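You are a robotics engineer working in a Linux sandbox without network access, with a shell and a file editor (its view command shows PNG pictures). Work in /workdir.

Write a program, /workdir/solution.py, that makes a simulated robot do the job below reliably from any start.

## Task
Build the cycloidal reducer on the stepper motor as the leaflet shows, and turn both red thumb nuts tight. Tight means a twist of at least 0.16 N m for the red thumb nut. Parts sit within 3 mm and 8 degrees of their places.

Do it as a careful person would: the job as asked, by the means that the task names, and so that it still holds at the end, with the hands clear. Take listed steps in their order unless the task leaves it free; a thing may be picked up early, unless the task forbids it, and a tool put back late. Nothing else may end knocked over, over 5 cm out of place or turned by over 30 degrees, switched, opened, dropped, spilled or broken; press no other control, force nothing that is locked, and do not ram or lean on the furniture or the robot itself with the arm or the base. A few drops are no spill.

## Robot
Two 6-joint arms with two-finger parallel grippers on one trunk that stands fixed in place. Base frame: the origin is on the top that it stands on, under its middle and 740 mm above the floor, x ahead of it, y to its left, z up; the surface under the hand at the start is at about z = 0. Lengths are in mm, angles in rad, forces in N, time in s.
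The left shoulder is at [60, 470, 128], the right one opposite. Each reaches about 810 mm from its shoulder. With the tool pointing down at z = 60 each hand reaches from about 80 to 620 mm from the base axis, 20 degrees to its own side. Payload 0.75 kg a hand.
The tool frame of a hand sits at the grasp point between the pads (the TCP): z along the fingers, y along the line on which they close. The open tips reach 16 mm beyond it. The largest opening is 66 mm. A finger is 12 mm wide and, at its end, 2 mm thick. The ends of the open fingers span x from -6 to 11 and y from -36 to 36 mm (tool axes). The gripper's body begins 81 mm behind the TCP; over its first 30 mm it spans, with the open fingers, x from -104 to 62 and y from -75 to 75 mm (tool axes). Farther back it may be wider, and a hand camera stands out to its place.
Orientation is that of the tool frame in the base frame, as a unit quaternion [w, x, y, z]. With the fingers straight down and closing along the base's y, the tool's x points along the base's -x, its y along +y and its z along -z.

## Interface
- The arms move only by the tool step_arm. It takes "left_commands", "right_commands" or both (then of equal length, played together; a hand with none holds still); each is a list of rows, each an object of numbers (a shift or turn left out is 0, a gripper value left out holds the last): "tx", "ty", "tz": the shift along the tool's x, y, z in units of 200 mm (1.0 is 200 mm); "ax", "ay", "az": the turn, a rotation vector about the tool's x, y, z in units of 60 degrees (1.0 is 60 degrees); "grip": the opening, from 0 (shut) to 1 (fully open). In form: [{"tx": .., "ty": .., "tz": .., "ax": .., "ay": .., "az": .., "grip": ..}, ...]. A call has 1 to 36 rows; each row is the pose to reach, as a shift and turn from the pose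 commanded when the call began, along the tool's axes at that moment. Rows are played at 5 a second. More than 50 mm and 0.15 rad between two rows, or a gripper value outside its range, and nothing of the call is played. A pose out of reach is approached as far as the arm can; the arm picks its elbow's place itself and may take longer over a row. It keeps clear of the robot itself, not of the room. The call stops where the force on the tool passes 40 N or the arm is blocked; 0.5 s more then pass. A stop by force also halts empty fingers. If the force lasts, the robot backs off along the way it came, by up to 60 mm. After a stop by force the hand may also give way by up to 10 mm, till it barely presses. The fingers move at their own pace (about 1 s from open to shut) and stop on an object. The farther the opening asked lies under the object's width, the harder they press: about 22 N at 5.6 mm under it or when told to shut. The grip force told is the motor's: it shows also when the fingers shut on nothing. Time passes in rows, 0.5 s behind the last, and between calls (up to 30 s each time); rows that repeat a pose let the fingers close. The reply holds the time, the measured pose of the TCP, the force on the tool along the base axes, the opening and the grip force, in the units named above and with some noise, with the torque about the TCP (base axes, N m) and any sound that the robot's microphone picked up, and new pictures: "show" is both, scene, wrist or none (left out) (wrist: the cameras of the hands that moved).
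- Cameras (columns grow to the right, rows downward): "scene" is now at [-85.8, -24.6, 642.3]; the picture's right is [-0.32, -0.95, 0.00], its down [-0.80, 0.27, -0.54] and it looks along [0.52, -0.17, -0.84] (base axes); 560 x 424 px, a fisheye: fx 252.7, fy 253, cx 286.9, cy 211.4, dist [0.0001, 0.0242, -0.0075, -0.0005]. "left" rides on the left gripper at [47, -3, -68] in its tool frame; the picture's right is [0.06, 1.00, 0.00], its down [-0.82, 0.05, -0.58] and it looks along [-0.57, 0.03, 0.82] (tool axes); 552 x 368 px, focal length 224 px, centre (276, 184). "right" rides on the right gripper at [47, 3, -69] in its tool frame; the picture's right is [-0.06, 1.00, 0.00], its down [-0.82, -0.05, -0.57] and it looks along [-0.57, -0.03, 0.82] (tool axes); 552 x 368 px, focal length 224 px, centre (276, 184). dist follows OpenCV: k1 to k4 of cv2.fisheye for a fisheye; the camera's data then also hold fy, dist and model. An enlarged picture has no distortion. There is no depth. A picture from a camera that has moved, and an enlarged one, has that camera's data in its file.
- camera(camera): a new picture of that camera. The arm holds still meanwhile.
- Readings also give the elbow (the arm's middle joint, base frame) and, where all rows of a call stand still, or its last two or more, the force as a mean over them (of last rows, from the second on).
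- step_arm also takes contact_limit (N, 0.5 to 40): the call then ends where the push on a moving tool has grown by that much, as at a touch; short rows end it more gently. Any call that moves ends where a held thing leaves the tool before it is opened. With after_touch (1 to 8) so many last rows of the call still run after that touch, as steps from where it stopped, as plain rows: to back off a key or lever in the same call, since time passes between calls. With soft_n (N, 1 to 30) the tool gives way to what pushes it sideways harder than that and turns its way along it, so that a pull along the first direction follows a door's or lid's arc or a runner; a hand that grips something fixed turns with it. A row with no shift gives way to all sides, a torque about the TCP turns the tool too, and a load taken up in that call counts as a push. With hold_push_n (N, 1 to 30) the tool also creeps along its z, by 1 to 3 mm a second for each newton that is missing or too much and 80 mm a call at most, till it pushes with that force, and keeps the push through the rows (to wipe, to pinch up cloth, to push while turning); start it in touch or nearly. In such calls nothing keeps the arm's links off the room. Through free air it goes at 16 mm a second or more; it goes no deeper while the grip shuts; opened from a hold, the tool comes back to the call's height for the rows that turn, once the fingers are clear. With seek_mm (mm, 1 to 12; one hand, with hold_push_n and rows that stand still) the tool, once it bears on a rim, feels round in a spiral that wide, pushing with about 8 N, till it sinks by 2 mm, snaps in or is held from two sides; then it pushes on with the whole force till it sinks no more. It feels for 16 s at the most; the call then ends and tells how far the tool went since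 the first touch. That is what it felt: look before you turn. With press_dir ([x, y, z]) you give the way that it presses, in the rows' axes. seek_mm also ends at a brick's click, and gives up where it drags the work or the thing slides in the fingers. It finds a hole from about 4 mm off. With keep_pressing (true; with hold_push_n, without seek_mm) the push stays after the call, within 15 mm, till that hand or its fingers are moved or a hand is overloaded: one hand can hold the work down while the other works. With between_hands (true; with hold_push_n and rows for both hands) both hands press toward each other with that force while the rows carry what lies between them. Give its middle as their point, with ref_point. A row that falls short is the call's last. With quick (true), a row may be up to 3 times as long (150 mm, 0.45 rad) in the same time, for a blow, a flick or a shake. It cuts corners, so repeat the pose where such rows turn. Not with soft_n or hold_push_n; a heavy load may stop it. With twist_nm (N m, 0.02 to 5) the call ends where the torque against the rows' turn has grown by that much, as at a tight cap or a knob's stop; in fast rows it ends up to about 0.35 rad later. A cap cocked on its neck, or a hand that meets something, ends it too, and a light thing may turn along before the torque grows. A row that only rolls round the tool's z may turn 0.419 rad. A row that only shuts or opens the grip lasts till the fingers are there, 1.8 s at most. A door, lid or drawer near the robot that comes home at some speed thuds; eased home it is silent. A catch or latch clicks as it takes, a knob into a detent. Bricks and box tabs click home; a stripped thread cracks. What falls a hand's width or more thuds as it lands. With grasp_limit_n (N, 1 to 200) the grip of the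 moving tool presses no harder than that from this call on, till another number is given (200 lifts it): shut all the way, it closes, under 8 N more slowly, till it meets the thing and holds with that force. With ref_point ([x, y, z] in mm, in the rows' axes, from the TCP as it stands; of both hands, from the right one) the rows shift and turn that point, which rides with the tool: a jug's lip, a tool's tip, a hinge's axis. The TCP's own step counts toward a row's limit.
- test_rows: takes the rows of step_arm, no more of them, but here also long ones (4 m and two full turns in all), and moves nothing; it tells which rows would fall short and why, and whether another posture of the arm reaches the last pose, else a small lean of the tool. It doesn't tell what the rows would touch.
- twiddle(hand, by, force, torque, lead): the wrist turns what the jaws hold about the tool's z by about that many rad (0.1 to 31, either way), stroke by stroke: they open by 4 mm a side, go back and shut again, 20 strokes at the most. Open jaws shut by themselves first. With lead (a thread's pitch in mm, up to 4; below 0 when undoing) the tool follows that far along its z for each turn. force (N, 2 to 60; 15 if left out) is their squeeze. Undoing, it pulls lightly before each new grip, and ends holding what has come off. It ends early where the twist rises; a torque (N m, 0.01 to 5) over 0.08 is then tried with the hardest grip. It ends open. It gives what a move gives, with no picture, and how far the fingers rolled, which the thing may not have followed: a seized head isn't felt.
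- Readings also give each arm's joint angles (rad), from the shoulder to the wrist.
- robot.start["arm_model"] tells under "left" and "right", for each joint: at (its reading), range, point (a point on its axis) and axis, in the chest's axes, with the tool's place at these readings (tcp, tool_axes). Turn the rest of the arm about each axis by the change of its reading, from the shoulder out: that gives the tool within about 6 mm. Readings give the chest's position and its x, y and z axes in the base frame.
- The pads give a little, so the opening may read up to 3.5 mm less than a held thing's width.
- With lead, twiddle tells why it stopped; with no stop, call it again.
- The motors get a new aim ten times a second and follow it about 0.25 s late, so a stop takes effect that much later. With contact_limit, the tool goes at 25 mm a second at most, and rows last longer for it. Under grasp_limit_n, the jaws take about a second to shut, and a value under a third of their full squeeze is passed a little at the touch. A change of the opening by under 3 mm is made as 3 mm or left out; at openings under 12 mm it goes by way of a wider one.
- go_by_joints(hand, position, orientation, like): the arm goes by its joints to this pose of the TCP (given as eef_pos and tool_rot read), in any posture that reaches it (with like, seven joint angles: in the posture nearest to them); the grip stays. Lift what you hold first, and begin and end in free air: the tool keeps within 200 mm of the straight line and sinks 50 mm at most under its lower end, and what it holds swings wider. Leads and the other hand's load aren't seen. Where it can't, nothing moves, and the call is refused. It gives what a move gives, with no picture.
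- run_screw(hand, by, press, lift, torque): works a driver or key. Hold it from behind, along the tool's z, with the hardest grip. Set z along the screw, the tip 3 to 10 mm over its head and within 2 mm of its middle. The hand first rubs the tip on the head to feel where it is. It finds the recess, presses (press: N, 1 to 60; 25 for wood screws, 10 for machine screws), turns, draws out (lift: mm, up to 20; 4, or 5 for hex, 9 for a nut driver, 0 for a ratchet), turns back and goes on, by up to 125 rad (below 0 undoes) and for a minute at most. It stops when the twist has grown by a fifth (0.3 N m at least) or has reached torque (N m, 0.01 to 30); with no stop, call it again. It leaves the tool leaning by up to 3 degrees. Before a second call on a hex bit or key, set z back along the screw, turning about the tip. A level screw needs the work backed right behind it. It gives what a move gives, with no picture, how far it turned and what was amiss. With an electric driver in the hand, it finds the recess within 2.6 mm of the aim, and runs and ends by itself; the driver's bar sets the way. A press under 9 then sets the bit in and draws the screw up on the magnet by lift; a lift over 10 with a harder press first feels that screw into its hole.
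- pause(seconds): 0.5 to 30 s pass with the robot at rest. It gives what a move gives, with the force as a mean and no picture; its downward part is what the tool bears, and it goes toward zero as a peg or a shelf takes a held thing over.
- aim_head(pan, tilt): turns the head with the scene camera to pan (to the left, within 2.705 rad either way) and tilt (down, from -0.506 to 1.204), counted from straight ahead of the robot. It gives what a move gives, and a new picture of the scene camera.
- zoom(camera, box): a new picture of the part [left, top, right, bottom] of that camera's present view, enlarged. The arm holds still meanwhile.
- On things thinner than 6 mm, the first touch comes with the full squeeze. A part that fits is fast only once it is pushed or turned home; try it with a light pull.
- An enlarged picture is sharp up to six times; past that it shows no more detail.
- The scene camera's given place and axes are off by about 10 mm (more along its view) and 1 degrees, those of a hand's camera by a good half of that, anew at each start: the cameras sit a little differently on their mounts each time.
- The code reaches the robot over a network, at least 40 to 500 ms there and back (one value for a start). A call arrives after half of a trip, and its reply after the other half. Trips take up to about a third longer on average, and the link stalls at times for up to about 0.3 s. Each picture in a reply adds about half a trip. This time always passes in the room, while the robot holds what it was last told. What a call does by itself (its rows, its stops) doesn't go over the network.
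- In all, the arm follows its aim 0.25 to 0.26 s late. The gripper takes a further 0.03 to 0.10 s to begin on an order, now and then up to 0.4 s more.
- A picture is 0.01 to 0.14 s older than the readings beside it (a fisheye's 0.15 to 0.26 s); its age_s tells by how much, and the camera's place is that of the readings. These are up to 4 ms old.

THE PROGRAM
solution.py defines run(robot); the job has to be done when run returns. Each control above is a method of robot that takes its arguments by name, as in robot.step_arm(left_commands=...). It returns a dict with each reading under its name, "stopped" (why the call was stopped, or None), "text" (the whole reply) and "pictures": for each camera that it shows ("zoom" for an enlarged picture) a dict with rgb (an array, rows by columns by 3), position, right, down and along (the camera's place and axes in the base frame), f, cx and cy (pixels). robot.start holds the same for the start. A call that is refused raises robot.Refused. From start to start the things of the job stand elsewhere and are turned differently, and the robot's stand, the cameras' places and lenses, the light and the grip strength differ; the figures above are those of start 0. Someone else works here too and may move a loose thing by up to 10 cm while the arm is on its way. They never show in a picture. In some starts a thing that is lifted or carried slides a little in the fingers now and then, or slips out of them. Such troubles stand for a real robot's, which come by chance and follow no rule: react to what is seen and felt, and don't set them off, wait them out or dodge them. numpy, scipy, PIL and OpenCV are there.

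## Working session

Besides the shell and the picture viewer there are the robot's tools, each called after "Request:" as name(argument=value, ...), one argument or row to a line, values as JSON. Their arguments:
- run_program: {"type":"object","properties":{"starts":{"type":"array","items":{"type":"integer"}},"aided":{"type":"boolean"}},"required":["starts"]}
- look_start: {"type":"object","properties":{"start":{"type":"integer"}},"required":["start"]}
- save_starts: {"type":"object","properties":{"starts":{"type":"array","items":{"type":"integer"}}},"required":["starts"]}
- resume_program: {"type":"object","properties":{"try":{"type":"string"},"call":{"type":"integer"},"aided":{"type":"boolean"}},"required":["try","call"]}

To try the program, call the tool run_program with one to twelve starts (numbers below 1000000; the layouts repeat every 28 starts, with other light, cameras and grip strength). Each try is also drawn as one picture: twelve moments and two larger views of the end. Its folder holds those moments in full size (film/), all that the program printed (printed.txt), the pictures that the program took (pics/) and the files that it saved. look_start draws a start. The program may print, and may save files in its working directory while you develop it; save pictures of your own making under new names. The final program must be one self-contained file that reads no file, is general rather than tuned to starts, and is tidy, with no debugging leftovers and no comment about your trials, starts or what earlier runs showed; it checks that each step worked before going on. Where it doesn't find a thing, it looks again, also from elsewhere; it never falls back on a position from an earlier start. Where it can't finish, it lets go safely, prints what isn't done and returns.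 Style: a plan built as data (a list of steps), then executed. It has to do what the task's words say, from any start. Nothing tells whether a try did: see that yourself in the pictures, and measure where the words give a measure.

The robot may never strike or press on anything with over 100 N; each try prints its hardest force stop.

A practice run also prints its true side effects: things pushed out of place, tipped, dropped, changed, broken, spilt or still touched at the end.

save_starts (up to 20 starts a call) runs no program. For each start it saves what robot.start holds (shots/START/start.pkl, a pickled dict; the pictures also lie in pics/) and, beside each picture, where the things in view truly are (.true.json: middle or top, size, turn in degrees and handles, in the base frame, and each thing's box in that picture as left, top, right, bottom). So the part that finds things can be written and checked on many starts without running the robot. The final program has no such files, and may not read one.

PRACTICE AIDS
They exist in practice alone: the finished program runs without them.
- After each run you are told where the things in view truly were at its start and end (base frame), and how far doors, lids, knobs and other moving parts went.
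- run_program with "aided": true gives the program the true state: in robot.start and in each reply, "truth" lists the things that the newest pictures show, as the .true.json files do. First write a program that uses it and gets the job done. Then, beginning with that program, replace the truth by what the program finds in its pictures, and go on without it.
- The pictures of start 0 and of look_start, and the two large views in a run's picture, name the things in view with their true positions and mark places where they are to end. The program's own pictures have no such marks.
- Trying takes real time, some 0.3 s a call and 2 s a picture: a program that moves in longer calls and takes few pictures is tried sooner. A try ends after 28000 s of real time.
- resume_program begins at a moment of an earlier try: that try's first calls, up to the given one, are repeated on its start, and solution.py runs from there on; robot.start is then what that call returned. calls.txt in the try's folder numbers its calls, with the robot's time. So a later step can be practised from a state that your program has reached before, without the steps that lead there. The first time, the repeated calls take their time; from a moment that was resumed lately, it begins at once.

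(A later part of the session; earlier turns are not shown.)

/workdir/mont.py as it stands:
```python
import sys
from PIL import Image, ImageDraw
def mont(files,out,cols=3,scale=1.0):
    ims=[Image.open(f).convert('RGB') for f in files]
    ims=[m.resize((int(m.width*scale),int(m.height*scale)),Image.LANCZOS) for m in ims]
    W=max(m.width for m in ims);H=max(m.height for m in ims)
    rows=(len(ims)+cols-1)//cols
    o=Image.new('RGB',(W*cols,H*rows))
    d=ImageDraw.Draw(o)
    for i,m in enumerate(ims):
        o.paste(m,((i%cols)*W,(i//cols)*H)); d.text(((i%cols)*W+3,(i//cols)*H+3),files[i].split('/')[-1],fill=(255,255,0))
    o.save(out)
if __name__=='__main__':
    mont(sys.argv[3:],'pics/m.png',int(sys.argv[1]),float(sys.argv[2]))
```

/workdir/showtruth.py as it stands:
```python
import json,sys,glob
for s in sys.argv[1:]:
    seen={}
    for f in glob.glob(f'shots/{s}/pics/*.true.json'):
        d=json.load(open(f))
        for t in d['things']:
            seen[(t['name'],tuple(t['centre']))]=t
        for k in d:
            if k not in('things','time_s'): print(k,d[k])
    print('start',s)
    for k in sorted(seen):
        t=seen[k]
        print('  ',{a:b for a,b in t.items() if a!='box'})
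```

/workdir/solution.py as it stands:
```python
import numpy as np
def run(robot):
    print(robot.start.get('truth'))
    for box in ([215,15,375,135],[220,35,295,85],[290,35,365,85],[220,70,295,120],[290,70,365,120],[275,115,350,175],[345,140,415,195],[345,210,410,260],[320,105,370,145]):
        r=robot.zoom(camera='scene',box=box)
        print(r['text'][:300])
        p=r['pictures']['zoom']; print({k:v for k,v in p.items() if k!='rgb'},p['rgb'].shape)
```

View /workdir/pics/m.png

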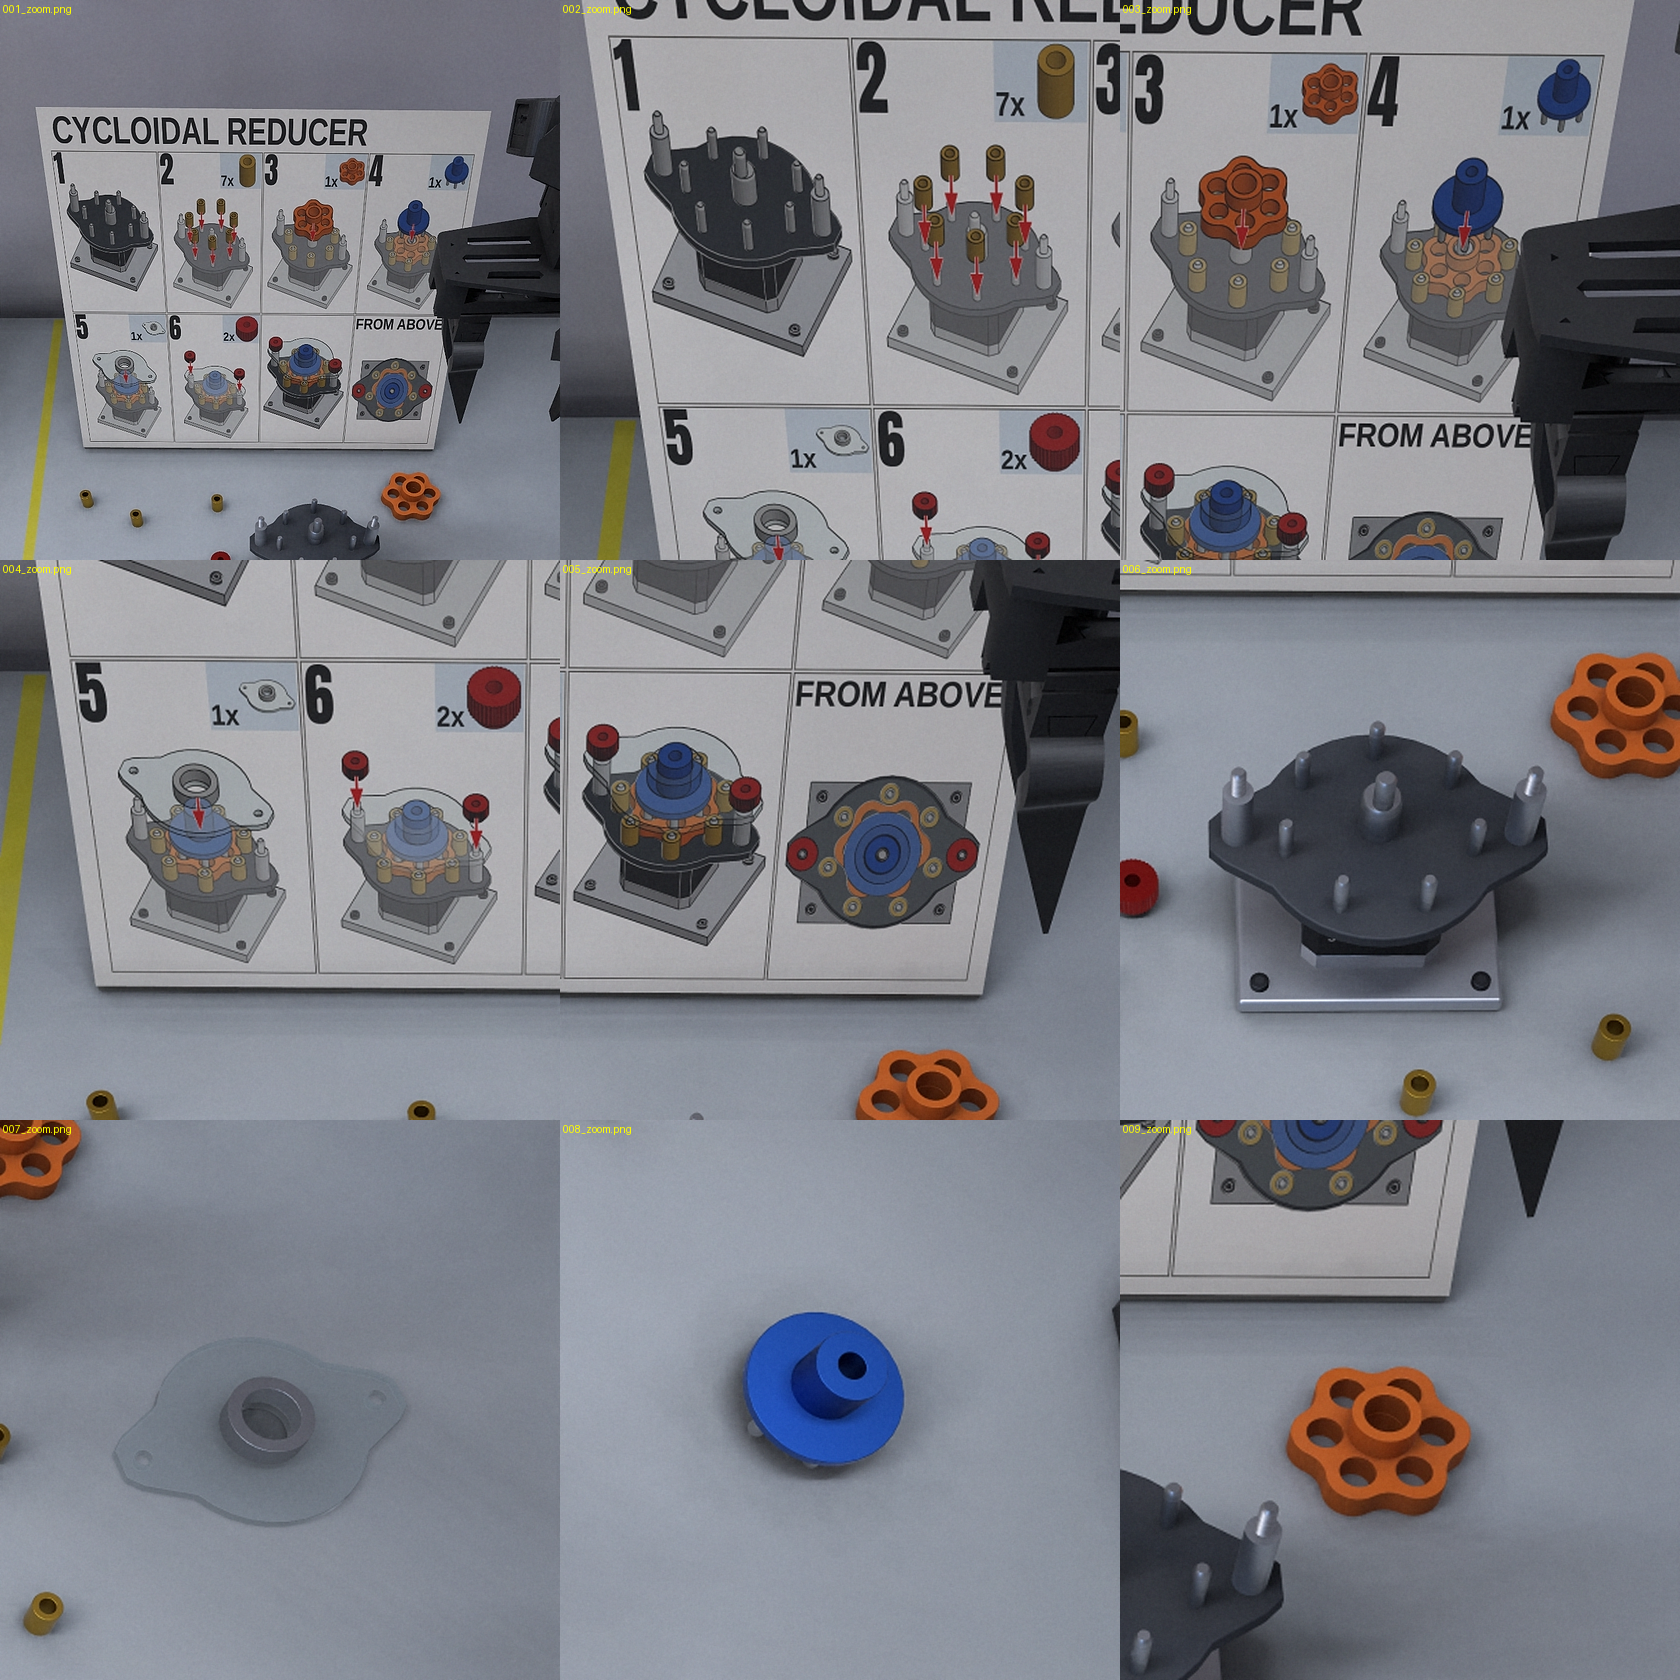

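```bash
cd /workdir; head -c 3500 runs/002_start5/printed.txt; cat runs/002_start5/calls.txt; cat runs/002_start5/pics/006_zoom.json; python3 showtruth.py 3 4 5 6 7 8 9 10 11 12 13 | grep -v -e brass -e rack -e 'cover plate' | sed -e "s/'name': //" -e "s/'size.*'yaw'/yaw/" -e "s/'tilt.*//" | tr -d "{'" | awk '/start/{printf "\n%s:", $0; next}{gsub(/centre: /,""); gsub(/\.0/,""); gsub(/  +/," "); printf "%s", $0}'
```

```text
[{'name': 'roller', 'centre': [268.0, -178.0, 8.0], 'size': [13.0, 13.0, 16.0], 'yaw': -112.0, 'tilt': 0, 'foot_top_z': [0.0, 16.0]}, {'name': 'roller', 'centre': [429.0, 174.0, 8.0], 'size': [13.0, 13.0, 16.0], 'yaw': -10.0, 'tilt': 0, 'foot_top_z': [0.0, 16.0]}, {'name': 'roller', 'centre': [300.0, 38.0, 8.0], 'size': [13.0, 13.0, 16.0], 'yaw': -126.0, 'tilt': 0, 'foot_top_z': [0.0, 16.0]}, {'name': 'roller', 'centre': [242.0, -97.0, 8.0], 'size': [13.0, 13.0, 16.0], 'yaw': 118.0, 'tilt': 0, 'foot_top_z': [0.0, 16.0]}, {'name': 'roller', 'centre': [402.0, 115.0, 8.0], 'size': [13.0, 13.0, 16.0], 'yaw': -161.0, 'tilt': 0, 'foot_top_z': [0.0, 16.0]}, {'name': 'lobed disc', 'centre': [434.0, -202.0, 10.0], 'size': [61.0, 68.0, 20.0], 'yaw': -179.0, 'tilt': 0, 'foot_top_z': [0.0, 20.0]}, {'name': 'output flange', 'centre': [68.0, -251.0, 24.0], 'size': [54.0, 54.0, 47.0], 'yaw': -153.0, 'tilt': 0, 'foot_top_z': [0.0, 47.0]}, {'name': 'cover', 'centre': [277.0, -299.0, 8.0], 'size': [134.0, 94.0, 16.0], 'yaw': -74.0, 'tilt': 0, 'foot_top_z': [0.0, 16.0]}, {'name': 'red thumb nut', 'centre': [342.0, 19.0, 7.0], 'size': [22.0, 22.0, 13.0], 'yaw': -47.0, 'tilt': 0, 'foot_top_z': [0.0, 13.0]}, {'name': 'red thumb nut', 'centre': [154.0, -55.0, 7.0], 'size': [22.0, 22.0, 13.0], 'yaw': -171.0, 'tilt': 0, 'foot_top_z': [0.0, 13.0]}, {'name': 'leaflet', 'centre':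 [593.0, 540.0, 133.0], 'size': [420.0, 193.0, 265.0], 'yaw': -90.0, 'tilt': 0, 'foot_top_z': [0.0, 265.0]}, {'name': 'cover plate', 'centre': [405.0, 375.0, 9.0], 'size': [52.0, 114.0, 17.0], 'yaw': -2.0, 'tilt': 0, 'foot_top_z': [0.0, 17.0]}, {'name': 'toothed rack', 'centre': [320.0, 376.0, 16.0], 'size': [83.0, 41.0, 32.0], 'yaw': 86.0, 'tilt': 0, 'foot_top_z': [0.0, 32.0]}, {'name': 'toothed rack', 'centre': [244.0, 375.0, 16.0], 'size': [83.0, 41.0, 32.0], 'yaw': -87.0, 'tilt': 0, 'foot_top_z': [0.0, 32.0]}, {'name': 'brass thumb nut', 'centre': [315.0, 275.0, 7.0], 'size': [22.0, 22.0, 13.0], 'yaw': 90.0, 'tilt': 0, 'foot_top_z': [0.0, 13.0]}, {'name': 'brass thumb nut', 'centre': [255.0, 275.0, 7.0], 'size': [22.0, 22.0, 13.0], 'yaw': 90.0, 'tilt': 0, 'foot_top_z': [0.0, 13.0]}]
2.68 times; it has an f, cx and cy of its own
{'position': array([-97.4,  -1.6, 629. ]), 'right': array([-0.0246, -0.9997,  0.    ]), 'down': array([-0.9267,  0.0228, -0.375 ]), 'along': array([ 0.3749, -0.0092, -0.927 ]), 'f': 676.0, 'cx': 249.1, 'cy': 731.1, 'age_s': 0.229} (560, 560, 3)
6.10 times; it has an f, cx and cy of its own
{'position': array([-97.4,  -1.6, 629. ]), 'right': array([-0.0246, -0.9997,  0.    ]), 'down': array([-0.9267,  0.0228, -0.375 ]), 'along': array([ 0.3749, -0.0092, -0.927 ]), 'f': 1542.0, 'cx': 500.5, 'cy': 1360.1, 'age_s': 0.22} (560, 560, 3)
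5.99 times; it has an f, cx and cy of its own
{'position': array([-97.4,  -1.6, 629. ]), 'right': array([-0.0246, -0.9997,  0.    ]), 'down': array([-0.9267,  0.0228, -0.375 ]), 'along': array([ 0.3749, -0.0092, -0.927 ]), 'f': 1512.6, 'cx': -20.0, 'cy': 1345.9, 'age_s': 0.215} (560, 560, 3)
6.53 times; it has an f, cx and cy of its own
{'position': array([-97.4,  -1.6, 629. ]), 'right': array([-0.0245, -0.9997,  0.    ]), 'down': array([-0.9267,  0.0228, -0.375 ]), 'along': array([ 0.3749, -0.0092, -0.927 ]), 'f': 1650.1, 'cx': 500.6, 'cy': 1119.8, 'age_s': 0.206} (560, 560, 3)
6.42 times; it has an f, cx and cy of its own
{'position': array([-97.4,  -1.6, 629. ]), 'right': array([-0.0245, -0.9997,  0.    ]), 'down': array([-0.9267,  1 0.1 s zoom
2 0.4 s zoom
3 0.8 s zoom
4 1.1 s zoom
5 1.4 s zoom
6 1.7 s zoom
7 2.0 s zoom
8 2.3 s zoom
9 2.6 s zoom
{"position": [-97.4, -1.6, 629.0], "right": [-0.0245, -0.9997, 0.0], "down": [-0.9267, 0.0228, -0.375], "along": [0.3749, -0.0092, -0.927], "f": 1763.1, "cx": 87.2, "cy": 768.5, "age_s": 0.222}
start 3: cover, [341, -201, 8], yaw: -137,  leaflet, [543, 640, 133], yaw: -90,  leaflet, [566, 38, 133], yaw: -88,  lobed disc, [392, 203, 10], yaw: -4,  output flange, [296, 199, 24], yaw: 5,  red thumb nut, [171, -196, 7], yaw: -149,  red thumb nut, [217, -168, 7], yaw: 167,  roller, [305, 136, 8], yaw: -35,  roller, [416, -82, 8], yaw: 89, 
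start 4: cover, [398, -158, 8], yaw: -90,  leaflet, [611, -36, 133], yaw: -87,  lobed disc, [427, -14, 10], yaw: -91,  output flange, [438, 121, 24], yaw: -150,  red thumb nut, [154, -26, 7], yaw: 170,  red thumb nut, [262, -25, 7], yaw: 38,  roller, [190, 192, 8], yaw: 153,  roller, [222, -40, 8], yaw: 11,  roller, [302, 143, 8], yaw: 109,  roller, [404, 188, 8], yaw: -10, 
start 5: cover, [277, -299, 8], yaw: -74,  leaflet, [593, 540, 133], yaw: -90,  lobed disc, [434, -202, 10], yaw: -179,  output flange, [68, -251, 24], yaw: -153,  red thumb nut, [154, -55, 7], yaw: -171,  red thumb nut, [342, 19, 7], yaw: -47,  roller, [242, -97, 8], yaw: 118,  roller, [268, -178, 8], yaw: -112,  roller, [300, 38, 8], yaw: -126,  roller, [402, 115, 8], yaw: -161,  roller, [429, 174, 8], yaw: -10, 
start 6: cover, [308, -356, 8], yaw: -73,  leaflet, [577, -52, 133], yaw: -95,  lobed disc, [401, 177, 10], yaw: 21,  output flange, [105, -37, 24], yaw: -16,  red thumb nut, [76, -206, 7], yaw: -127,  red thumb nut, [243, 43, 7], yaw: -171,  roller, [247, 6, 8], yaw: -112,  roller, [305, 145, 8], yaw: 13,  roller, [373, -83, 8], yaw: 105,  roller, [374, 325, 8], yaw: -15,  roller, [391, 91, 8], yaw: 124,  roller, [427, -56, 8], yaw: -39, 
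start 7: cover, [374, -245, 8], yaw: 114,  leaflet, [609, -80, 133], yaw: -90,  lobed disc, [342, 184, 10], yaw: -67,  output flange, [227, -62, 24], yaw: 169,  red thumb nut, [62, -133, 7], yaw: 15,  red thumb nut, [244, -240, 7], yaw: 19,  roller, [206, 19, 8], yaw: 100,  roller, [239, 52, 8], yaw: -4,  roller, [267, 162, 8], yaw: 115,  roller, [281, 90, 8], yaw: -18,  roller, [305, 270, 8], yaw: -106,  roller, [408, -17, 8], yaw: 1, 
start 8: cover, [334, -153, 8], yaw: -96,  leaflet, [557, -19, 133], yaw: -88,  lobed disc, [187, 181, 10], yaw: -96,  output flange, [151, -155, 24], yaw: -62,  red thumb nut, [202, -249, 7], yaw: 113,  red thumb nut, [424, -39, 7], yaw: -89,  roller, [285, 217, 8], yaw: -3,  roller, [400, 119, 8], yaw: 116,  roller, [403, 162, 8], yaw: 10, 
start 9: cover, [369, -215, 8], yaw: 49,  leaflet, [566, 53, 133], yaw: -89,  lobed disc, [181, -66, 10], yaw: 9,  output flange, [80, -216, 24], yaw: 2,  red thumb nut, [173, 2, 7], yaw: 78,  red thumb nut, [297, -326, 7], yaw: -19,  roller, [315, 164, 8], yaw: 89,  roller, [323, 280, 8], yaw: -32,  roller, [392, 150, 8], yaw: 25,  roller, [398, -7, 8], yaw: -94, 
start 10: cover, [373, -112, 8], yaw: 171,  leaflet, [568, 52, 133], yaw: -89,  lobed disc, [300, 121, 10], yaw: 3,  output flange, [152, -42, 24], yaw: -155,  red thumb nut, [286, -349, 7], yaw: -86,  red thumb nut, [393, -24, 7], yaw: -11,  roller, [223, 223, 8], yaw: 29,  roller, [228, 186, 8], yaw: -85,  roller, [286, 298, 8], yaw: 6,  roller, [390, 54, 8], yaw: 14,  roller, [403, 144, 8], yaw: -92,  roller, [423, 38, 8], yaw: 167, 
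start 11: cover, [361, -180, 8], yaw: 92,  leaflet, [601, -61, 133], yaw: -88,  lobed disc, [420, 194, 10], yaw: 150,  output flange, [434, 9, 24], yaw: -8,  red thumb nut, [431, -67, 7], yaw: 116,  roller, [237, 174, 8], yaw: -27,  roller, [244, 121, 8], yaw: -7,  roller, [293, 87, 8], yaw: 103,  roller, [326, 225, 8], yaw: -51,  roller, [434, -126, 8], yaw: -37, 
start 12: cover, [212, -281, 8], yaw: -71,  leaflet, [562, 83, 133], yaw: -91,  lobed disc, [360, 251, 10], yaw: -5,  output flange, [387, -88, 24], yaw: 168,  red thumb nut, [177, -159, 7], yaw: 122,  red thumb nut, [243, -68, 7], yaw: 93,  roller, [291, 214, 8], yaw: -130,  roller, [303, 159, 8], yaw: -136,  roller, [364, 104, 8], yaw: -81,  roller, [377, 144, 8], yaw: 67,  roller, [434, -19, 8], yaw: -155, 
start 13: cover, [368, -189, 8], yaw: -91,  leaflet, [545, -49, 133], yaw: -94,  lobed disc, [283, 214, 10], yaw: -158,  output flange, [263, -291, 24], yaw: -178,  red thumb nut, [120, -286, 7], yaw: 180,  red thumb nut, [123, 34, 7], yaw: -129,  roller, [152, 197, 8], yaw: -93,  roller, [389, 82, 8], yaw: -117,  roller, [402, -70, 8], yaw: 139,  roller, [417, 193, 8], yaw: 136, 
```

View /workdir/runs/002_start5/film.png

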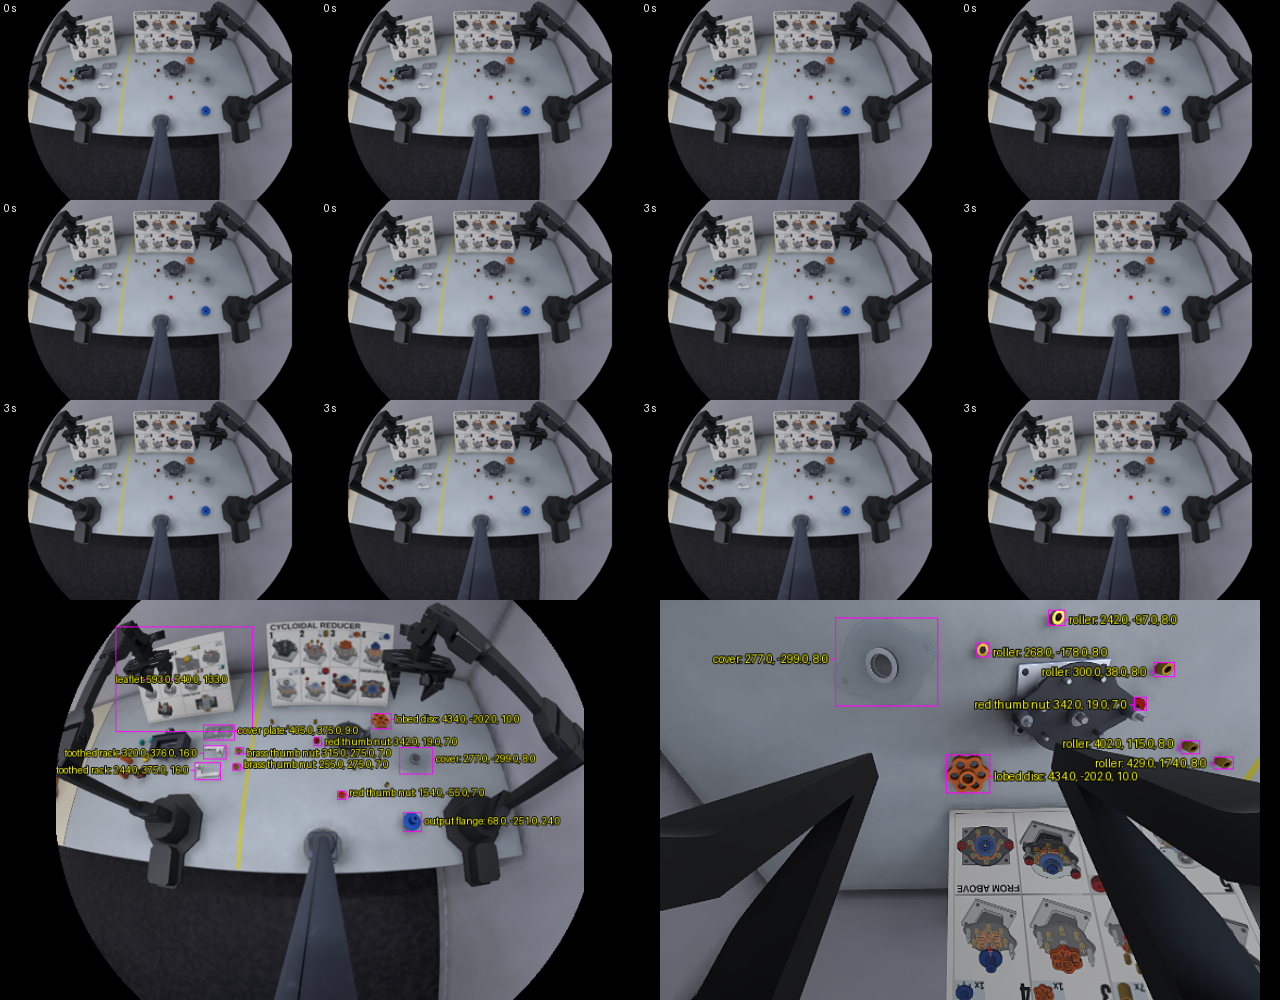

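```bash
cd /workdir; mkdir -p dev; cat > dev/x0.py <<'E'
import numpy as np, pickle, time
from scipy.spatial.transform import Rotation as Rot
np.set_printoptions(precision=2,suppress=True,linewidth=200)
def down(yaw):
    return Rot.from_euler('z',yaw).as_matrix()@np.diag([-1.,1,-1])
class Arm:
    def __init__(s,robot,side,log):
        s.robot,s.side,s.log=robot,side,log; s.take(robot.start); s.pc,s.Rc=s.p.copy(),s.R.copy(); s.grip=1.0
    def take(s,r):
        s.r=r; s.p=np.array(r[s.side+'_eef_pos']); q=r[s.side+'_tool_rot']; s.R=Rot.from_quat([*q[1:],q[0]]).as_matrix()
        s.q=np.array(r[s.side+'_joint angles']); s.F=np.array(r[s.side+'_force'])
    def cmd(s,p,R=None,hold=0,step=30.,n=None,tag='',**kw):
        R=s.Rc if R is None else R
        d=s.Rc.T@(np.array(p)-s.pc); w=Rot.from_matrix(s.Rc.T@R).as_rotvec()
        n=n or int(max(1,np.ceil(np.linalg.norm(d)/step),np.ceil(np.linalg.norm(w)/.12)))
        rows=[dict(zip(('tx','ty','tz','ax','ay','az','grip'),map(float,[*(d*f/200),*(w*f/(np.pi/3)),s.grip]))) for f in list(np.arange(1,n+1)/n)+[1]*hold]
        r=s.robot.step_arm(**{s.side+'_commands':rows},**kw); s.take(r); s.pc,s.Rc=np.array(p,float),R
        s.log.append(dict(kind='step',side=s.side,pc=s.pc,Rc=s.Rc,r={k:v for k,v in r.items() if k!='pictures'},tag=tag))
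        if r['stopped']: print('STOP',r['stopped'])
        return r
    def show(s,tag=''):
        print(tag,'t',s.r['t'],'cmd',s.pc,'err',s.p-s.pc,'rot',np.degrees(Rot.from_matrix(s.R@s.Rc.T).as_rotvec()),'F',s.F,'q',np.round(s.q*1000).astype(int))
    def zoom(s,box,tag=''):
        r=s.robot.zoom(camera=s.side,box=box); s.log.append(dict(kind='pic',side=s.side,pic=r['pictures']['zoom'],r=s.r,tag=tag,truth=r.get('truth'))); return r
    def cam(s,tag=''):
        r=s.robot.camera(camera=s.side); s.log.append(dict(kind='pic',side=s.side,pic=r['pictures'][s.side],r=s.r,tag=tag,truth=r.get('truth'))); return r
E
cat dev/x0.py > solution.py; cat >> solution.py <<'E'
def run(robot):
    log=[]; a=Arm(robot,'right',log)
    t0=time.time()
    r=a.cmd([330,-80,170],down(0)); a.show(); print(r['text']); print(r.keys())
    a.cmd(a.pc,hold=4); a.show()
    for ax in range(3):
        for sg in (1,-1,-1,1):
            for i in range(5):
                d=np.zeros(3); d[ax]=sg*1.0
                a.cmd(a.pc+d,tag='small'); a.show('s')
    print('time',time.time()-t0)
    for yaw in (0,0.9,1.8,2.7,-0.9,-1.8):
        if yaw==-0.9: a.cmd(a.pc,down(1.0))
        c=np.array([345,-80,170.])+down(yaw)[:,0]*25
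        a.cmd(c,down(yaw)); a.show('view')
        r=a.cam(); r=a.zoom([116,0,436,320])
    print(r['text'],r.keys())
    print('time',time.time()-t0)
    pickle.dump(log,open('log.pkl','wb'))
E
```

```text
(no output)
```

Request:
run_program(
  starts=[5],
)

```text
start 5: the program ran to its end; ended at 80 s after 81 calls; force stops 0; side effects: none; picture: runs/003_start5/film.png
truly, at the start (base frame, mm): roller middle [268.0, -178.0, 8.0], turned -112.0 degrees; roller middle [429.0, 174.0, 8.0], turned -10.0 degrees; roller middle [300.0, 38.0, 8.0], turned -126.0 degrees; roller middle [242.0, -97.0, 8.0], turned 118.0 degrees; roller middle [402.0, 115.0, 8.0], turned -161.0 degrees; lobed disc middle [434.0, -202.0, 10.0], turned -179.0 degrees; output flange middle [68.0, -251.0, 24.0], turned -153.0 degrees; cover middle [277.0, -299.0, 8.0], turned -74.0 degrees; red thumb nut middle [342.0, 19.0, 7.0], turned -47.0 degrees; red thumb nut middle [154.0, -55.0, 7.0], turned -171.0 degrees; leaflet middle [593.0, 540.0, 133.0], turned -90.0 degrees; cover plate middle [405.0, 375.0, 9.0], turned -2.0 degrees; toothed rack middle [320.0, 376.0, 16.0], turned 86.0 degrees; toothed rack middle [244.0, 375.0, 16.0], turned -87.0 degrees; brass thumb nut middle [315.0, 275.0, 7.0], turned 90.0 degrees; brass thumb nut middle [255.0, 275.0, 7.0], turned 90.0 degrees
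truly, at the end (base frame, mm): roller middle [186.0, -192.0, 8.0], turned -119.0 degrees; roller middle [268.0, -178.0, 8.0], turned -112.0 degrees; roller middle [429.0, 174.0, 8.0], turned -10.0 degrees; roller middle [242.0, -97.0, 8.0], turned 118.0 degrees; lobed disc middle [434.0, -202.0, 10.0], turned -179.0 degrees; output flange middle [68.0, -251.0, 24.0], turned -153.0 degrees; cover middle [277.0, -299.0, 8.0], turned -74.0 degrees; red thumb nut middle [342.0, 19.0, 7.0], turned -47.0 degrees; red thumb nut middle [154.0, -55.0, 7.0], turned -171.0 degrees; leaflet middle [602.0, -27.0, 133.0], turned -91.0 degrees; leaflet middle [593.0, 540.0, 133.0], turned -90.0 degrees; cover plate middle [405.0, 375.0, 9.0], turned -2.0 degrees; toothed rack middle [320.0, 376.0, 16.0], turned 86.0 degrees; toothed rack middle [244.0, 375.0, 16.0], turned -87.0 degrees; brass thumb nut middle [315.0, 275.0, 7.0], turned 90.0 degrees; brass thumb nut middle [255.0, 275.0, 7.0], turned 90.0 degrees
    0 1176    0 1553  962]
s t 49.1 cmd [330. -80. 170.] err [1.6 0.  1.2] rot [-0.23  0.11  0.  ] F [1.5 2.2 2.2] q [ 963  417    0 1176    0 1550  962]
s t 50.0 cmd [330. -80. 169.] err [1.9 0.6 1.6] rot [0. 0. 0.] F [2.9 4.5 3.2] q [ 963  417    0 1178    0 1546  962]
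s t 51.0 cmd [330. -80. 168.] err [1.7 0.4 1.5] rot [-0.11  0.    0.  ] F [3.3 5.6 2.7] q [ 963  417    0 1182    0 1543  962]
s t 51.9 cmd [330. -80. 167.] err [1.9 0.2 0.5] rot [-0.11  0.    0.  ] F [4.1 5.  2.6] q [ 963  417    0 1190    0 1536  962]
s t 52.8 cmd [330. -80. 166.] err [1.5 0.2 0.4] rot [-0.11  0.11  0.  ] F [3.8 5.  3.9] q [ 963  417    0 1194    0 1534  962]
s t 53.7 cmd [330. -80. 165.] err [1.7 0.  0.4] rot [-0.11  0.11  0.  ] F [4.3 5.7 2.9] q [ 963  417    0 1197    0 1531  962]
s t 54.5 cmd [330. -80. 166.] err [ 1.6  0.  -0.7] rot [-0.23  0.11  0.  ] F [1.2 1.1 2.1] q [ 963  417    0 1197    0 1531  962]
s t 55.4 cmd [330. -80. 167.] err [ 1.  -0.7 -1.9] rot [-0.34  0.23  0.  ] F [-1.3 -1.8 -1.1] q [ 963  417    0 1197    0 1534  962]
s t 56.4 cmd [330. -80. 168.] err [ 0.4 -1.2 -2.7] rot [-0.57  0.46  0.  ] F [-4.4 -6.  -3.9] q [ 963  417    0 1197    0 1539  962]
s t 57.2 cmd [330. -80. 169.] err [ 0.4 -1.2 -3.6] rot [-0.57  0.46  0.  ] F [-4.3 -5.5 -2.9] q [ 963  417    0 1196    0 1539  962]
s t 58.2 cmd [330. -80. 170.] err [ 0.1 -1.5 -4.4] rot [-0.69  0.46  0.  ] F [-3.2 -5.9 -4. ] q [ 963  417    0 1196    0 1543  962]
time 30.35979676246643
view t 59.1 cmd [320. -80. 170.] err [ 3.5  0.2 -6.7] rot [-0.8   0.46  0.  ] F [ 7.4 10.   1.9] q [ 977  412    0 1213    0 1534  976]
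view t 62.0 cmd [329.46 -99.58 170.  ] err [-0.36  3.18 -5.3 ] rot [-0.86  0.47 -0.13] F [ 5.6 10.   2.7] q [ 948  374    0 1269   -2 1518   51]
view t 65.0 cmd [ 350.68 -104.35  170.  ] err [-3.38  0.75 -0.3 ] rot [-0.41  0.03 -0.22] F [-7.4 -7.2 -2.9] q [ 908  382    0 1237   -3 1529 -888]
view t 68.0 cmd [367.6  -90.68 170.  ] err [-1.8   0.08 -0.6 ] rot [-0.25 -0.06 -0.24] F [-7.6 -8.9 -3.9] q [  894   466     0  1107    -3  1573 -1805]
view t 76.4 cmd [329.46 -60.42 170.  ] err [ 2.04 -3.08 -0.3 ] rot [-0.31  0.15  0.13] F [-5.7 -8.8 -2.4] q [ 983  475    0 1089   -2 1583 1880]
view t 79.3 cmd [350.68 -55.65 170.  ] err [-3.18  0.55  0.7 ] rot [-0.16  0.02  0.79] F [ -8.8 -11.2  -4.2] q [ 965  543    0  976   -2 1627 2751]
1.15 times; it has an f, cx and cy of its own dict_keys(['stopped', 'text', '1.15 times; it has an f, cx and cy of its own', 'pictures'])
time 44.76419138908386
```

```bash
cd /workdir; d=$(ls -d runs/* | tail -1); ls $d; cat $d/printed.txt
```

```text
calls.txt
film
film.png
log.pkl
pics
printed.txt
solution.py
 t 1.8 cmd [330. -80. 170.] err [ 0.4 -4.6 -0.5] rot [-0.57  0.34  0.  ] F [-6.  -9.6 -3.9] q [ 960  407    0 1199   -2 1548  960]
t: 1.8
left_eef_pos: [395.9, 469.3, 269.4]
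left_tool_rot: [-0.011, -0.001, 1.0, 0.001]
left_force: [-0.7, 0.7, -1.2]
left_wrist_torque: [0.03, -0.1, 0.0]
left_finger_gap: 65.9
left_grasp_force: 0.1
left_joint angles: [0.003, -0.056, 0.0, 1.499, -0.002, 1.719, 0.003]
left_elbow: [101.9, 469.9, 430.9]
right_eef_pos: [330.4, -84.6, 169.5]
right_tool_rot: [-0.003, 0.0, 1.0, -0.005]
right_force: [-6.0, -9.6, -3.9]
right_wrist_torque: [-0.14, 0.04, 0.09]
right_finger_gap: 65.9
right_grasp_force: 0.0
right_joint angles: [0.96, 0.407, 0.0, 1.199, -0.002, 1.548, 0.96]
right_elbow: [160.1, -328.1, 380.0]
right joints allow a turn about the tool's z of: [2.094, -4.014]
chest position: [-0.2, -0.0, 127.9]
chest axes: [[1.0, 0.0, 0.0], [0.0, 1.0, 0.0], [0.0, 0.0, 1.0]]
head pan, tilt: [-0.024, 1.187]
dict_keys(['stopped', 'text', 't', 'left_eef_pos', 'left_tool_rot', 'left_force', 'left_wrist_torque', 'left_finger_gap', 'left_grasp_force', 'left_joint angles', 'left_elbow', 'right_eef_pos', 'right_tool_rot', 'right_force', 'right_wrist_torque', 'right_finger_gap', 'right_grasp_force', 'right_joint angles', 'right_elbow', "right joints allow a turn about the tool's z of", 'chest position', 'chest axes', 'head pan, tilt', 'pictures'])
 t 3.5 cmd [330. -80. 170.] err [ 0.7 -3.9 -0.5] rot [-0.46  0.34  0.  ] F [-5.2 -9.5 -2.7] q [ 960  408    0 1196   -2 1546  960]
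s t 4.5 cmd [331. -80. 170.] err [ 0.  -3.5 -0.9] rot [-0.46  0.34  0.  ] F [-6.2 -9.4 -3.9] q [ 960  412    0 1194   -2 1546  960]
s t 5.4 cmd [332. -80. 170.] err [-0.2 -2.1 -1.2] rot [-0.46  0.23  0.  ] F [-6.8 -9.3 -3.5] q [ 960  415    0 1189   -2 1546  960]
s t 6.3 cmd [333. -80. 170.] err [-0.8 -1.6 -0.5] rot [-0.46  0.23  0.  ] F [-6.9 -8.3 -3.2] q [ 960  417    0 1183   -2 1548  960]
s t 7.2 cmd [334. -80. 170.] err [-1.6 -1.2 -0.8] rot [-0.46  0.23  0.  ] F [-6.4 -8.1 -3.4] q [ 960  419    0 1182    0 1548  960]
s t 8.1 cmd [335. -80. 170.] err [-2.1 -0.1  0.1] rot [-0.46  0.23  0.  ] F [-6.5 -8.9 -4.2] q [ 960  422    0 1173    0 1553  960]
s t 9.0 cmd [334. -80. 170.] err [-1.  -0.1  0.2] rot [-0.46  0.23  0.  ] F [-5.7 -6.1 -2.5] q [ 960  422    0 1173    0 1553  960]
s t 9.9 cmd [333. -80. 170.] err [0.1 0.1 0.2] rot [-0.34  0.11  0.  ] F [0.  0.8 1. ] q [ 960  422    0 1173    0 1553  960]
s t 10.9 cmd [332. -80. 170.] err [ 1.4  0.3 -0.1] rot [-0.23  0.    0.  ] F [0.7 1.2 1.1] q [ 960  422    0 1173    0 1550  960]
s t 11.8 cmd [331. -80. 170.] err [ 2.4  0.3 -0.2] rot [-0.23  0.    0.  ] F [3.  4.2 2.7] q [ 960  422    0 1173    0 1550  960]
s t 12.6 cmd [330. -80. 170.] err [ 3.4  0.  -0.9] rot [-0.34  0.11  0.  ] F [4.2 5.5 2.3] q [ 960  422    0 1175    0 1548  960]
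s t 13.6 cmd [329. -80. 170.] err [ 3.9 -0.4 -2.9] rot [-0.46  0.23 -0.11] F [5.8 7.1 2.2] q [ 960  422    0 1182    0 1546  962]
s t 14.5 cmd [328. -80. 170.] err [ 4.1 -0.3 -2.8] rot [-0.46  0.34 -0.11] F [5.6 7.7 2.1] q [ 962  422    0 1183    0 1546  962]
s t 15.4 cmd [327. -80. 170.] err [ 4.5  0.  -3.2] rot [-0.46  0.34 -0.11] F [5.2 7.  2.5] q [ 963  422    0 1183    0 1546  963]
s t 16.3 cmd [326. -80. 170.] err [ 4.5 -0.5 -4.4] rot [-0.57  0.46 -0.11] F [7.3 7.9 2.3] q [ 963  422    0 1189    0 1545  965]
s t 17.2 cmd [325. -80. 170.] err [ 4.6 -0.3 -6.1] rot [-0.69  0.46 -0.11] F [5.8 8.5 1.9] q [ 965  422    0 1194    0 1541  967]
s t 18.1 cmd [326. -80. 170.] err [ 3.2 -0.1 -6.1] rot [-0.69  0.46 -0.11] F [5.8 7.8 0.8] q [ 967  422    0 1196    0 1541  969]
s t 19.0 cmd [327. -80. 170.] err [ 2.  -0.2 -6. ] rot [-0.8   0.46 -0.11] F [ 2.5  1.6 -1.9] q [ 967  421    0 1196    0 1541  969]
s t 19.9 cmd [328. -80. 170.] err [ 0.9 -0.1 -5.9] rot [-0.8   0.46 -0.11] F [ 1.1  2.4 -0.1] q [ 967  421    0 1196    0 1541  969]
s t 20.8 cmd [329. -80. 170.] err [-0.1 -0.1 -5.8] rot [-0.69  0.34 -0.11] F [-1.1 -0.3 -2.3] q [ 967  421    0 1196    0 1541  969]
s t 21.7 cmd [330. -80. 170.] err [-1.2 -0.2 -5.6] rot [-0.8   0.57 -0.11] F [-4.3 -4.2 -4.1] q [ 967  421    0 1194    0 1543  969]
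s t 22.7 cmd [330. -79. 170.] err [-0.8 -0.8 -3.7] rot [-0.69  0.34 -0.11] F [-5.3 -6.1 -3.7] q [ 967  421    0 1189    0 1546  969]
s t 23.6 cmd [330. -78. 170.] err [-0.8 -1.7 -3.5] rot [-0.69  0.34 -0.11] F [-4.1 -6.9 -3.2] q [ 967  421    0 1189    0 1546  969]
s t 24.5 cmd [330. -77. 170.] err [-0.2 -2.2 -2. ] rot [-0.46  0.34 -0.11] F [-5.4 -9.6 -4. ] q [ 967  421    0 1182    0 1548  969]
s t 25.5 cmd [330. -76. 170.] err [ 0.1 -2.4  0. ] rot [-0.34  0.23 -0.11] F [-7.4 -9.4 -2.9] q [ 967  422    0 1175    0 1553  969]
s t 26.4 cmd [330. -75. 170.] err [ 0.5 -2.8 -0.2] rot [-0.34  0.23 -0.11] F [-6.9 -9.8 -4. ] q [ 967  426    0 1169    0 1553  969]
s t 27.3 cmd [330. -76. 170.] err [ 0.6 -1.7 -0.3] rot [-0.34  0.23 -0.11] F [-4.8 -4.8 -2.4] q [ 967  426    0 1169    0 1553  969]
s t 28.3 cmd [330. -77. 170.] err [ 0.6 -0.6 -0.2] rot [-0.23  0.23 -0.11] F [-0.6 -2.2  0. ] q [ 967  426    0 1169    0 1553  969]
s t 29.2 cmd [330. -78. 170.] err [ 0.8  0.7 -0.3] rot [-0.23  0.11 -0.11] F [1.  3.  2.1] q [ 967  426    0 1169    0 1552  969]
s t 30.1 cmd [330. -79. 170.] err [ 0.9  1.9 -0.6] rot [-0.23  0.11 -0.11] F [3.2 4.9 3.2] q [ 967  426    0 1169    0 1550  969]
s t 31.0 cmd [330. -80. 170.] err [ 0.9  2.8 -0.7] rot [-0.23  0.11 -0.11] F [4.3 5.5 2.7] q [ 967  426    0 1169    0 1550  969]
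s t 31.9 cmd [330. -81. 170.] err [ 0.4  3.  -2.3] rot [-0.46  0.34 -0.11] F [5. 9. 3.] q [ 967  426    0 1176    0 1550  967]
s t 32.8 cmd [330. -82. 170.] err [ 0.1  3.1 -4.7] rot [-0.57  0.46  0.  ] F [5.5 9.2 2. ] q [ 967  426    0 1183    0 1545  965]
s t 33.8 cmd [330. -83. 170.] err [-0.2  3.8 -5.5] rot [-0.69  0.46  0.  ] F [4.5 8.7 0.8] q [ 967  426    0 1187    0 1543  965]
s t 34.6 cmd [330. -84. 170.] err [-0.4  3.6 -6.9] rot [-0.8   0.46  0.  ] F [ 7.3 11.6  1.3] q [ 965  422    0 1196    0 1539  963]
s t 35.5 cmd [330. -85. 170.] err [-0.5  3.5 -6.2] rot [-0.8   0.46  0.  ] F [ 7.  11.2  3.1] q [ 963  419    0 1201    0 1539  963]
s t 36.5 cmd [330. -84. 170.] err [ 0.3  1.9 -6.3] rot [-0.8   0.46  0.  ] F [4.2 6.7 1.4] q [ 962  419    0 1203    0 1538  960]
s t 37.3 cmd [330. -83. 170.] err [ 0.3  0.8 -6.2] rot [-0.8   0.46  0.  ] F [ 1.2  1.9 -1. ] q [ 962  417    0 1203    0 1538  960]
s t 38.3 cmd [330. -82. 170.] err [ 0.1 -0.5 -6.1] rot [-0.8   0.46  0.  ] F [-1.6 -2.7 -3.3] q [ 962  417    0 1203    0 1539  960]
s t 39.1 cmd [330. -81. 170.] err [ 0.3 -1.5 -4.9] rot [-0.8   0.46  0.  ] F [-4.7 -4.4 -3.6] q [ 962  417    0 1197    0 1543  960]
s t 40.0 cmd [330. -80. 170.] err [ 0.7 -1.7 -3.5] rot [-0.57  0.34  0.  ] F [-5.2 -7.4 -4.1] q [ 962  417    0 1192    0 1545  960]
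s t 41.0 cmd [330. -80. 171.] err [ 0.5 -2.  -4.1] rot [-0.69  0.34  0.  ] F [-5.1 -6.1 -4.2] q [ 962  417    0 1192    0 1548  962]
s t 41.9 cmd [330. -80. 172.] err [ 0.7 -1.8 -3.9] rot [-0.57  0.34  0.  ] F [-4.6 -8.  -4.1] q [ 962  417    0 1187    0 1550  962]
s t 42.8 cmd [330. -80. 173.] err [ 0.3 -2.2 -4.4] rot [-0.8   0.46  0.  ] F [-4.9 -7.1 -3.5] q [ 962  417    0 1185    0 1555  962]
s t 43.7 cmd [330. -80. 174.] err [ 0.4 -1.9 -3.9] rot [-0.69  0.34  0.  ] F [-4.2 -6.4 -4.1] q [ 962  417    0 1182    0 1557  962]
s t 44.7 cmd [330. -80. 175.] err [ 0.3 -1.7 -4. ] rot [-0.69  0.46  0.  ] F [-4.8 -6.  -3.4] q [ 962  417    0 1178    0 1562  962]
s t 45.6 cmd [330. -80. 174.] err [ 0.4 -1.6 -2.9] rot [-0.69  0.34  0.  ] F [-2.1 -3.5 -2. ] q [ 962  417    0 1176    0 1562  962]
s t 46.5 cmd [330. -80. 173.] err [ 0.8 -1.4 -1.9] rot [-0.57  0.34  0.  ] F [-0.6 -2.5 -0.9] q [ 962  417    0 1176    0 1559  962]
s t 47.4 cmd [330. -80. 172.] err [ 1.  -1.1 -0.8] rot [-0.46  0.34  0.  ] F [-2.3 -3.3 -1.7] q [ 962  417    0 1176    0 1557  962]
s t 48.2 cmd [330. -80. 171.] err [ 1.3 -0.5  0.3] rot [-0.34  0.23  0.  ] F [ 0.3 -0.7  0.6] q [ 962  417    0 1176    0 1553  962]
s t 49.1 cmd [330. -80. 170.] err [1.6 0.  1.2] rot [-0.23  0.11  0.  ] F [1.5 2.2 2.2] q [ 963  417    0 1176    0 1550  962]
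s t 50.0 cmd [330. -80. 169.] err [1.9 0.6 1.6] rot [0. 0. 0.] F [2.9 4.5 3.2] q [ 963  417    0 1178    0 1546  962]
s t 51.0 cmd [330. -80. 168.] err [1.7 0.4 1.5] rot [-0.11  0.    0.  ] F [3.3 5.6 2.7] q [ 963  417    0 1182    0 1543  962]
s t 51.9 cmd [330. -80. 167.] err [1.9 0.2 0.5] rot [-0.11  0.    0.  ] F [4.1 5.  2.6] q [ 963  417    0 1190    0 1536  962]
s t 52.8 cmd [330. -80. 166.] err [1.5 0.2 0.4] rot [-0.11  0.11  0.  ] F [3.8 5.  3.9] q [ 963  417    0 1194    0 1534  962]
s t 53.7 cmd [330. -80. 165.] err [1.7 0.  0.4] rot [-0.11  0.11  0.  ] F [4.3 5.7 2.9] q [ 963  417    0 1197    0 1531  962]
s t 54.5 cmd [330. -80. 166.] err [ 1.6  0.  -0.7] rot [-0.23  0.11  0.  ] F [1.2 1.1 2.1] q [ 963  417    0 1197    0 1531  962]
s t 55.4 cmd [330. -80. 167.] err [ 1.  -0.7 -1.9] rot [-0.34  0.23  0.  ] F [-1.3 -1.8 -1.1] q [ 963  417    0 1197    0 1534  962]
s t 56.4 cmd [330. -80. 168.] err [ 0.4 -1.2 -2.7] rot [-0.57  0.46  0.  ] F [-4.4 -6.  -3.9] q [ 963  417    0 1197    0 1539  962]
s t 57.2 cmd [330. -80. 169.] err [ 0.4 -1.2 -3.6] rot [-0.57  0.46  0.  ] F [-4.3 -5.5 -2.9] q [ 963  417    0 1196    0 1539  962]
s t 58.2 cmd [330. -80. 170.] err [ 0.1 -1.5 -4.4] rot [-0.69  0.46  0.  ] F [-3.2 -5.9 -4. ] q [ 963  417    0 1196    0 1543  962]
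time 30.35979676246643
view t 59.1 cmd [320. -80. 170.] err [ 3.5  0.2 -6.7] rot [-0.8   0.46  0.  ] F [ 7.4 10.   1.9] q [ 977  412    0 1213    0 1534  976]
view t 62.0 cmd [329.46 -99.58 170.  ] err [-0.36  3.18 -5.3 ] rot [-0.86  0.47 -0.13] F [ 5.6 10.   2.7] q [ 948  374    0 1269   -2 1518   51]
view t 65.0 cmd [ 350.68 -104.35  170.  ] err [-3.38  0.75 -0.3 ] rot [-0.41  0.03 -0.22] F [-7.4 -7.2 -2.9] q [ 908  382    0 1237   -3 1529 -888]
view t 68.0 cmd [367.6  -90.68 170.  ] err [-1.8   0.08 -0.6 ] rot [-0.25 -0.06 -0.24] F [-7.6 -8.9 -3.9] q [  894   466     0  1107    -3  1573 -1805]
view t 76.4 cmd [329.46 -60.42 170.  ] err [ 2.04 -3.08 -0.3 ] rot [-0.31  0.15  0.13] F [-5.7 -8.8 -2.4] q [ 983  475    0 1089   -2 1583 1880]
view t 79.3 cmd [350.68 -55.65 170.  ] err [-3.18  0.55  0.7 ] rot [-0.16  0.02  0.79] F [ -8.8 -11.2  -4.2] q [ 965  543    0  976   -2 1627 2751]
1.15 times; it has an f, cx and cy of its own dict_keys(['stopped', 'text', '1.15 times; it has an f, cx and cy of its own', 'pictures'])
time 44.76419138908386
```

```bash
cd /workdir; ls runs/003_start5/pics/*.png; cat runs/003_start5/pics/*zoom.json | head -c 400; python3 mont.py 3 1 runs/003_start5/pics/0[0-9][1-9]_right.png
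```

```text
runs/003_start5/pics/000_left.png
runs/003_start5/pics/000_right.png
runs/003_start5/pics/000_scene.png
runs/003_start5/pics/074_right.png
runs/003_start5/pics/075_zoom.png
runs/003_start5/pics/078_right.png
runs/003_start5/pics/079_zoom.png
runs/003_start5/pics/082_right.png
runs/003_start5/pics/083_zoom.png
runs/003_start5/pics/085_right.png
runs/003_start5/pics/086_zoom.png
runs/003_start5/pics/090_right.png
runs/003_start5/pics/091_zoom.png
runs/003_start5/pics/094_right.png
runs/003_start5/pics/095_zoom.png
{"position": [276.7, -75.8, 232.4], "right": [0.0596, 0.9981, -0.0143], "down": [0.8219, -0.041, 0.5681], "along": [0.5665, -0.0456, -0.8228], "f": 257.0, "cx": 276.0, "cy": 211.6, "age_s": 0.118}{"position": [297.9, -130.8, 234.2], "right": [-0.7436, 0.6686, -0.0037], "down": [0.5527, 0.6179, 0.5591], "along": [0.3761, 0.4137, -0.8291], "f": 257.0, "cx": 276.0, "cy": 211.6, "age_s": 0.09}{"positi
```

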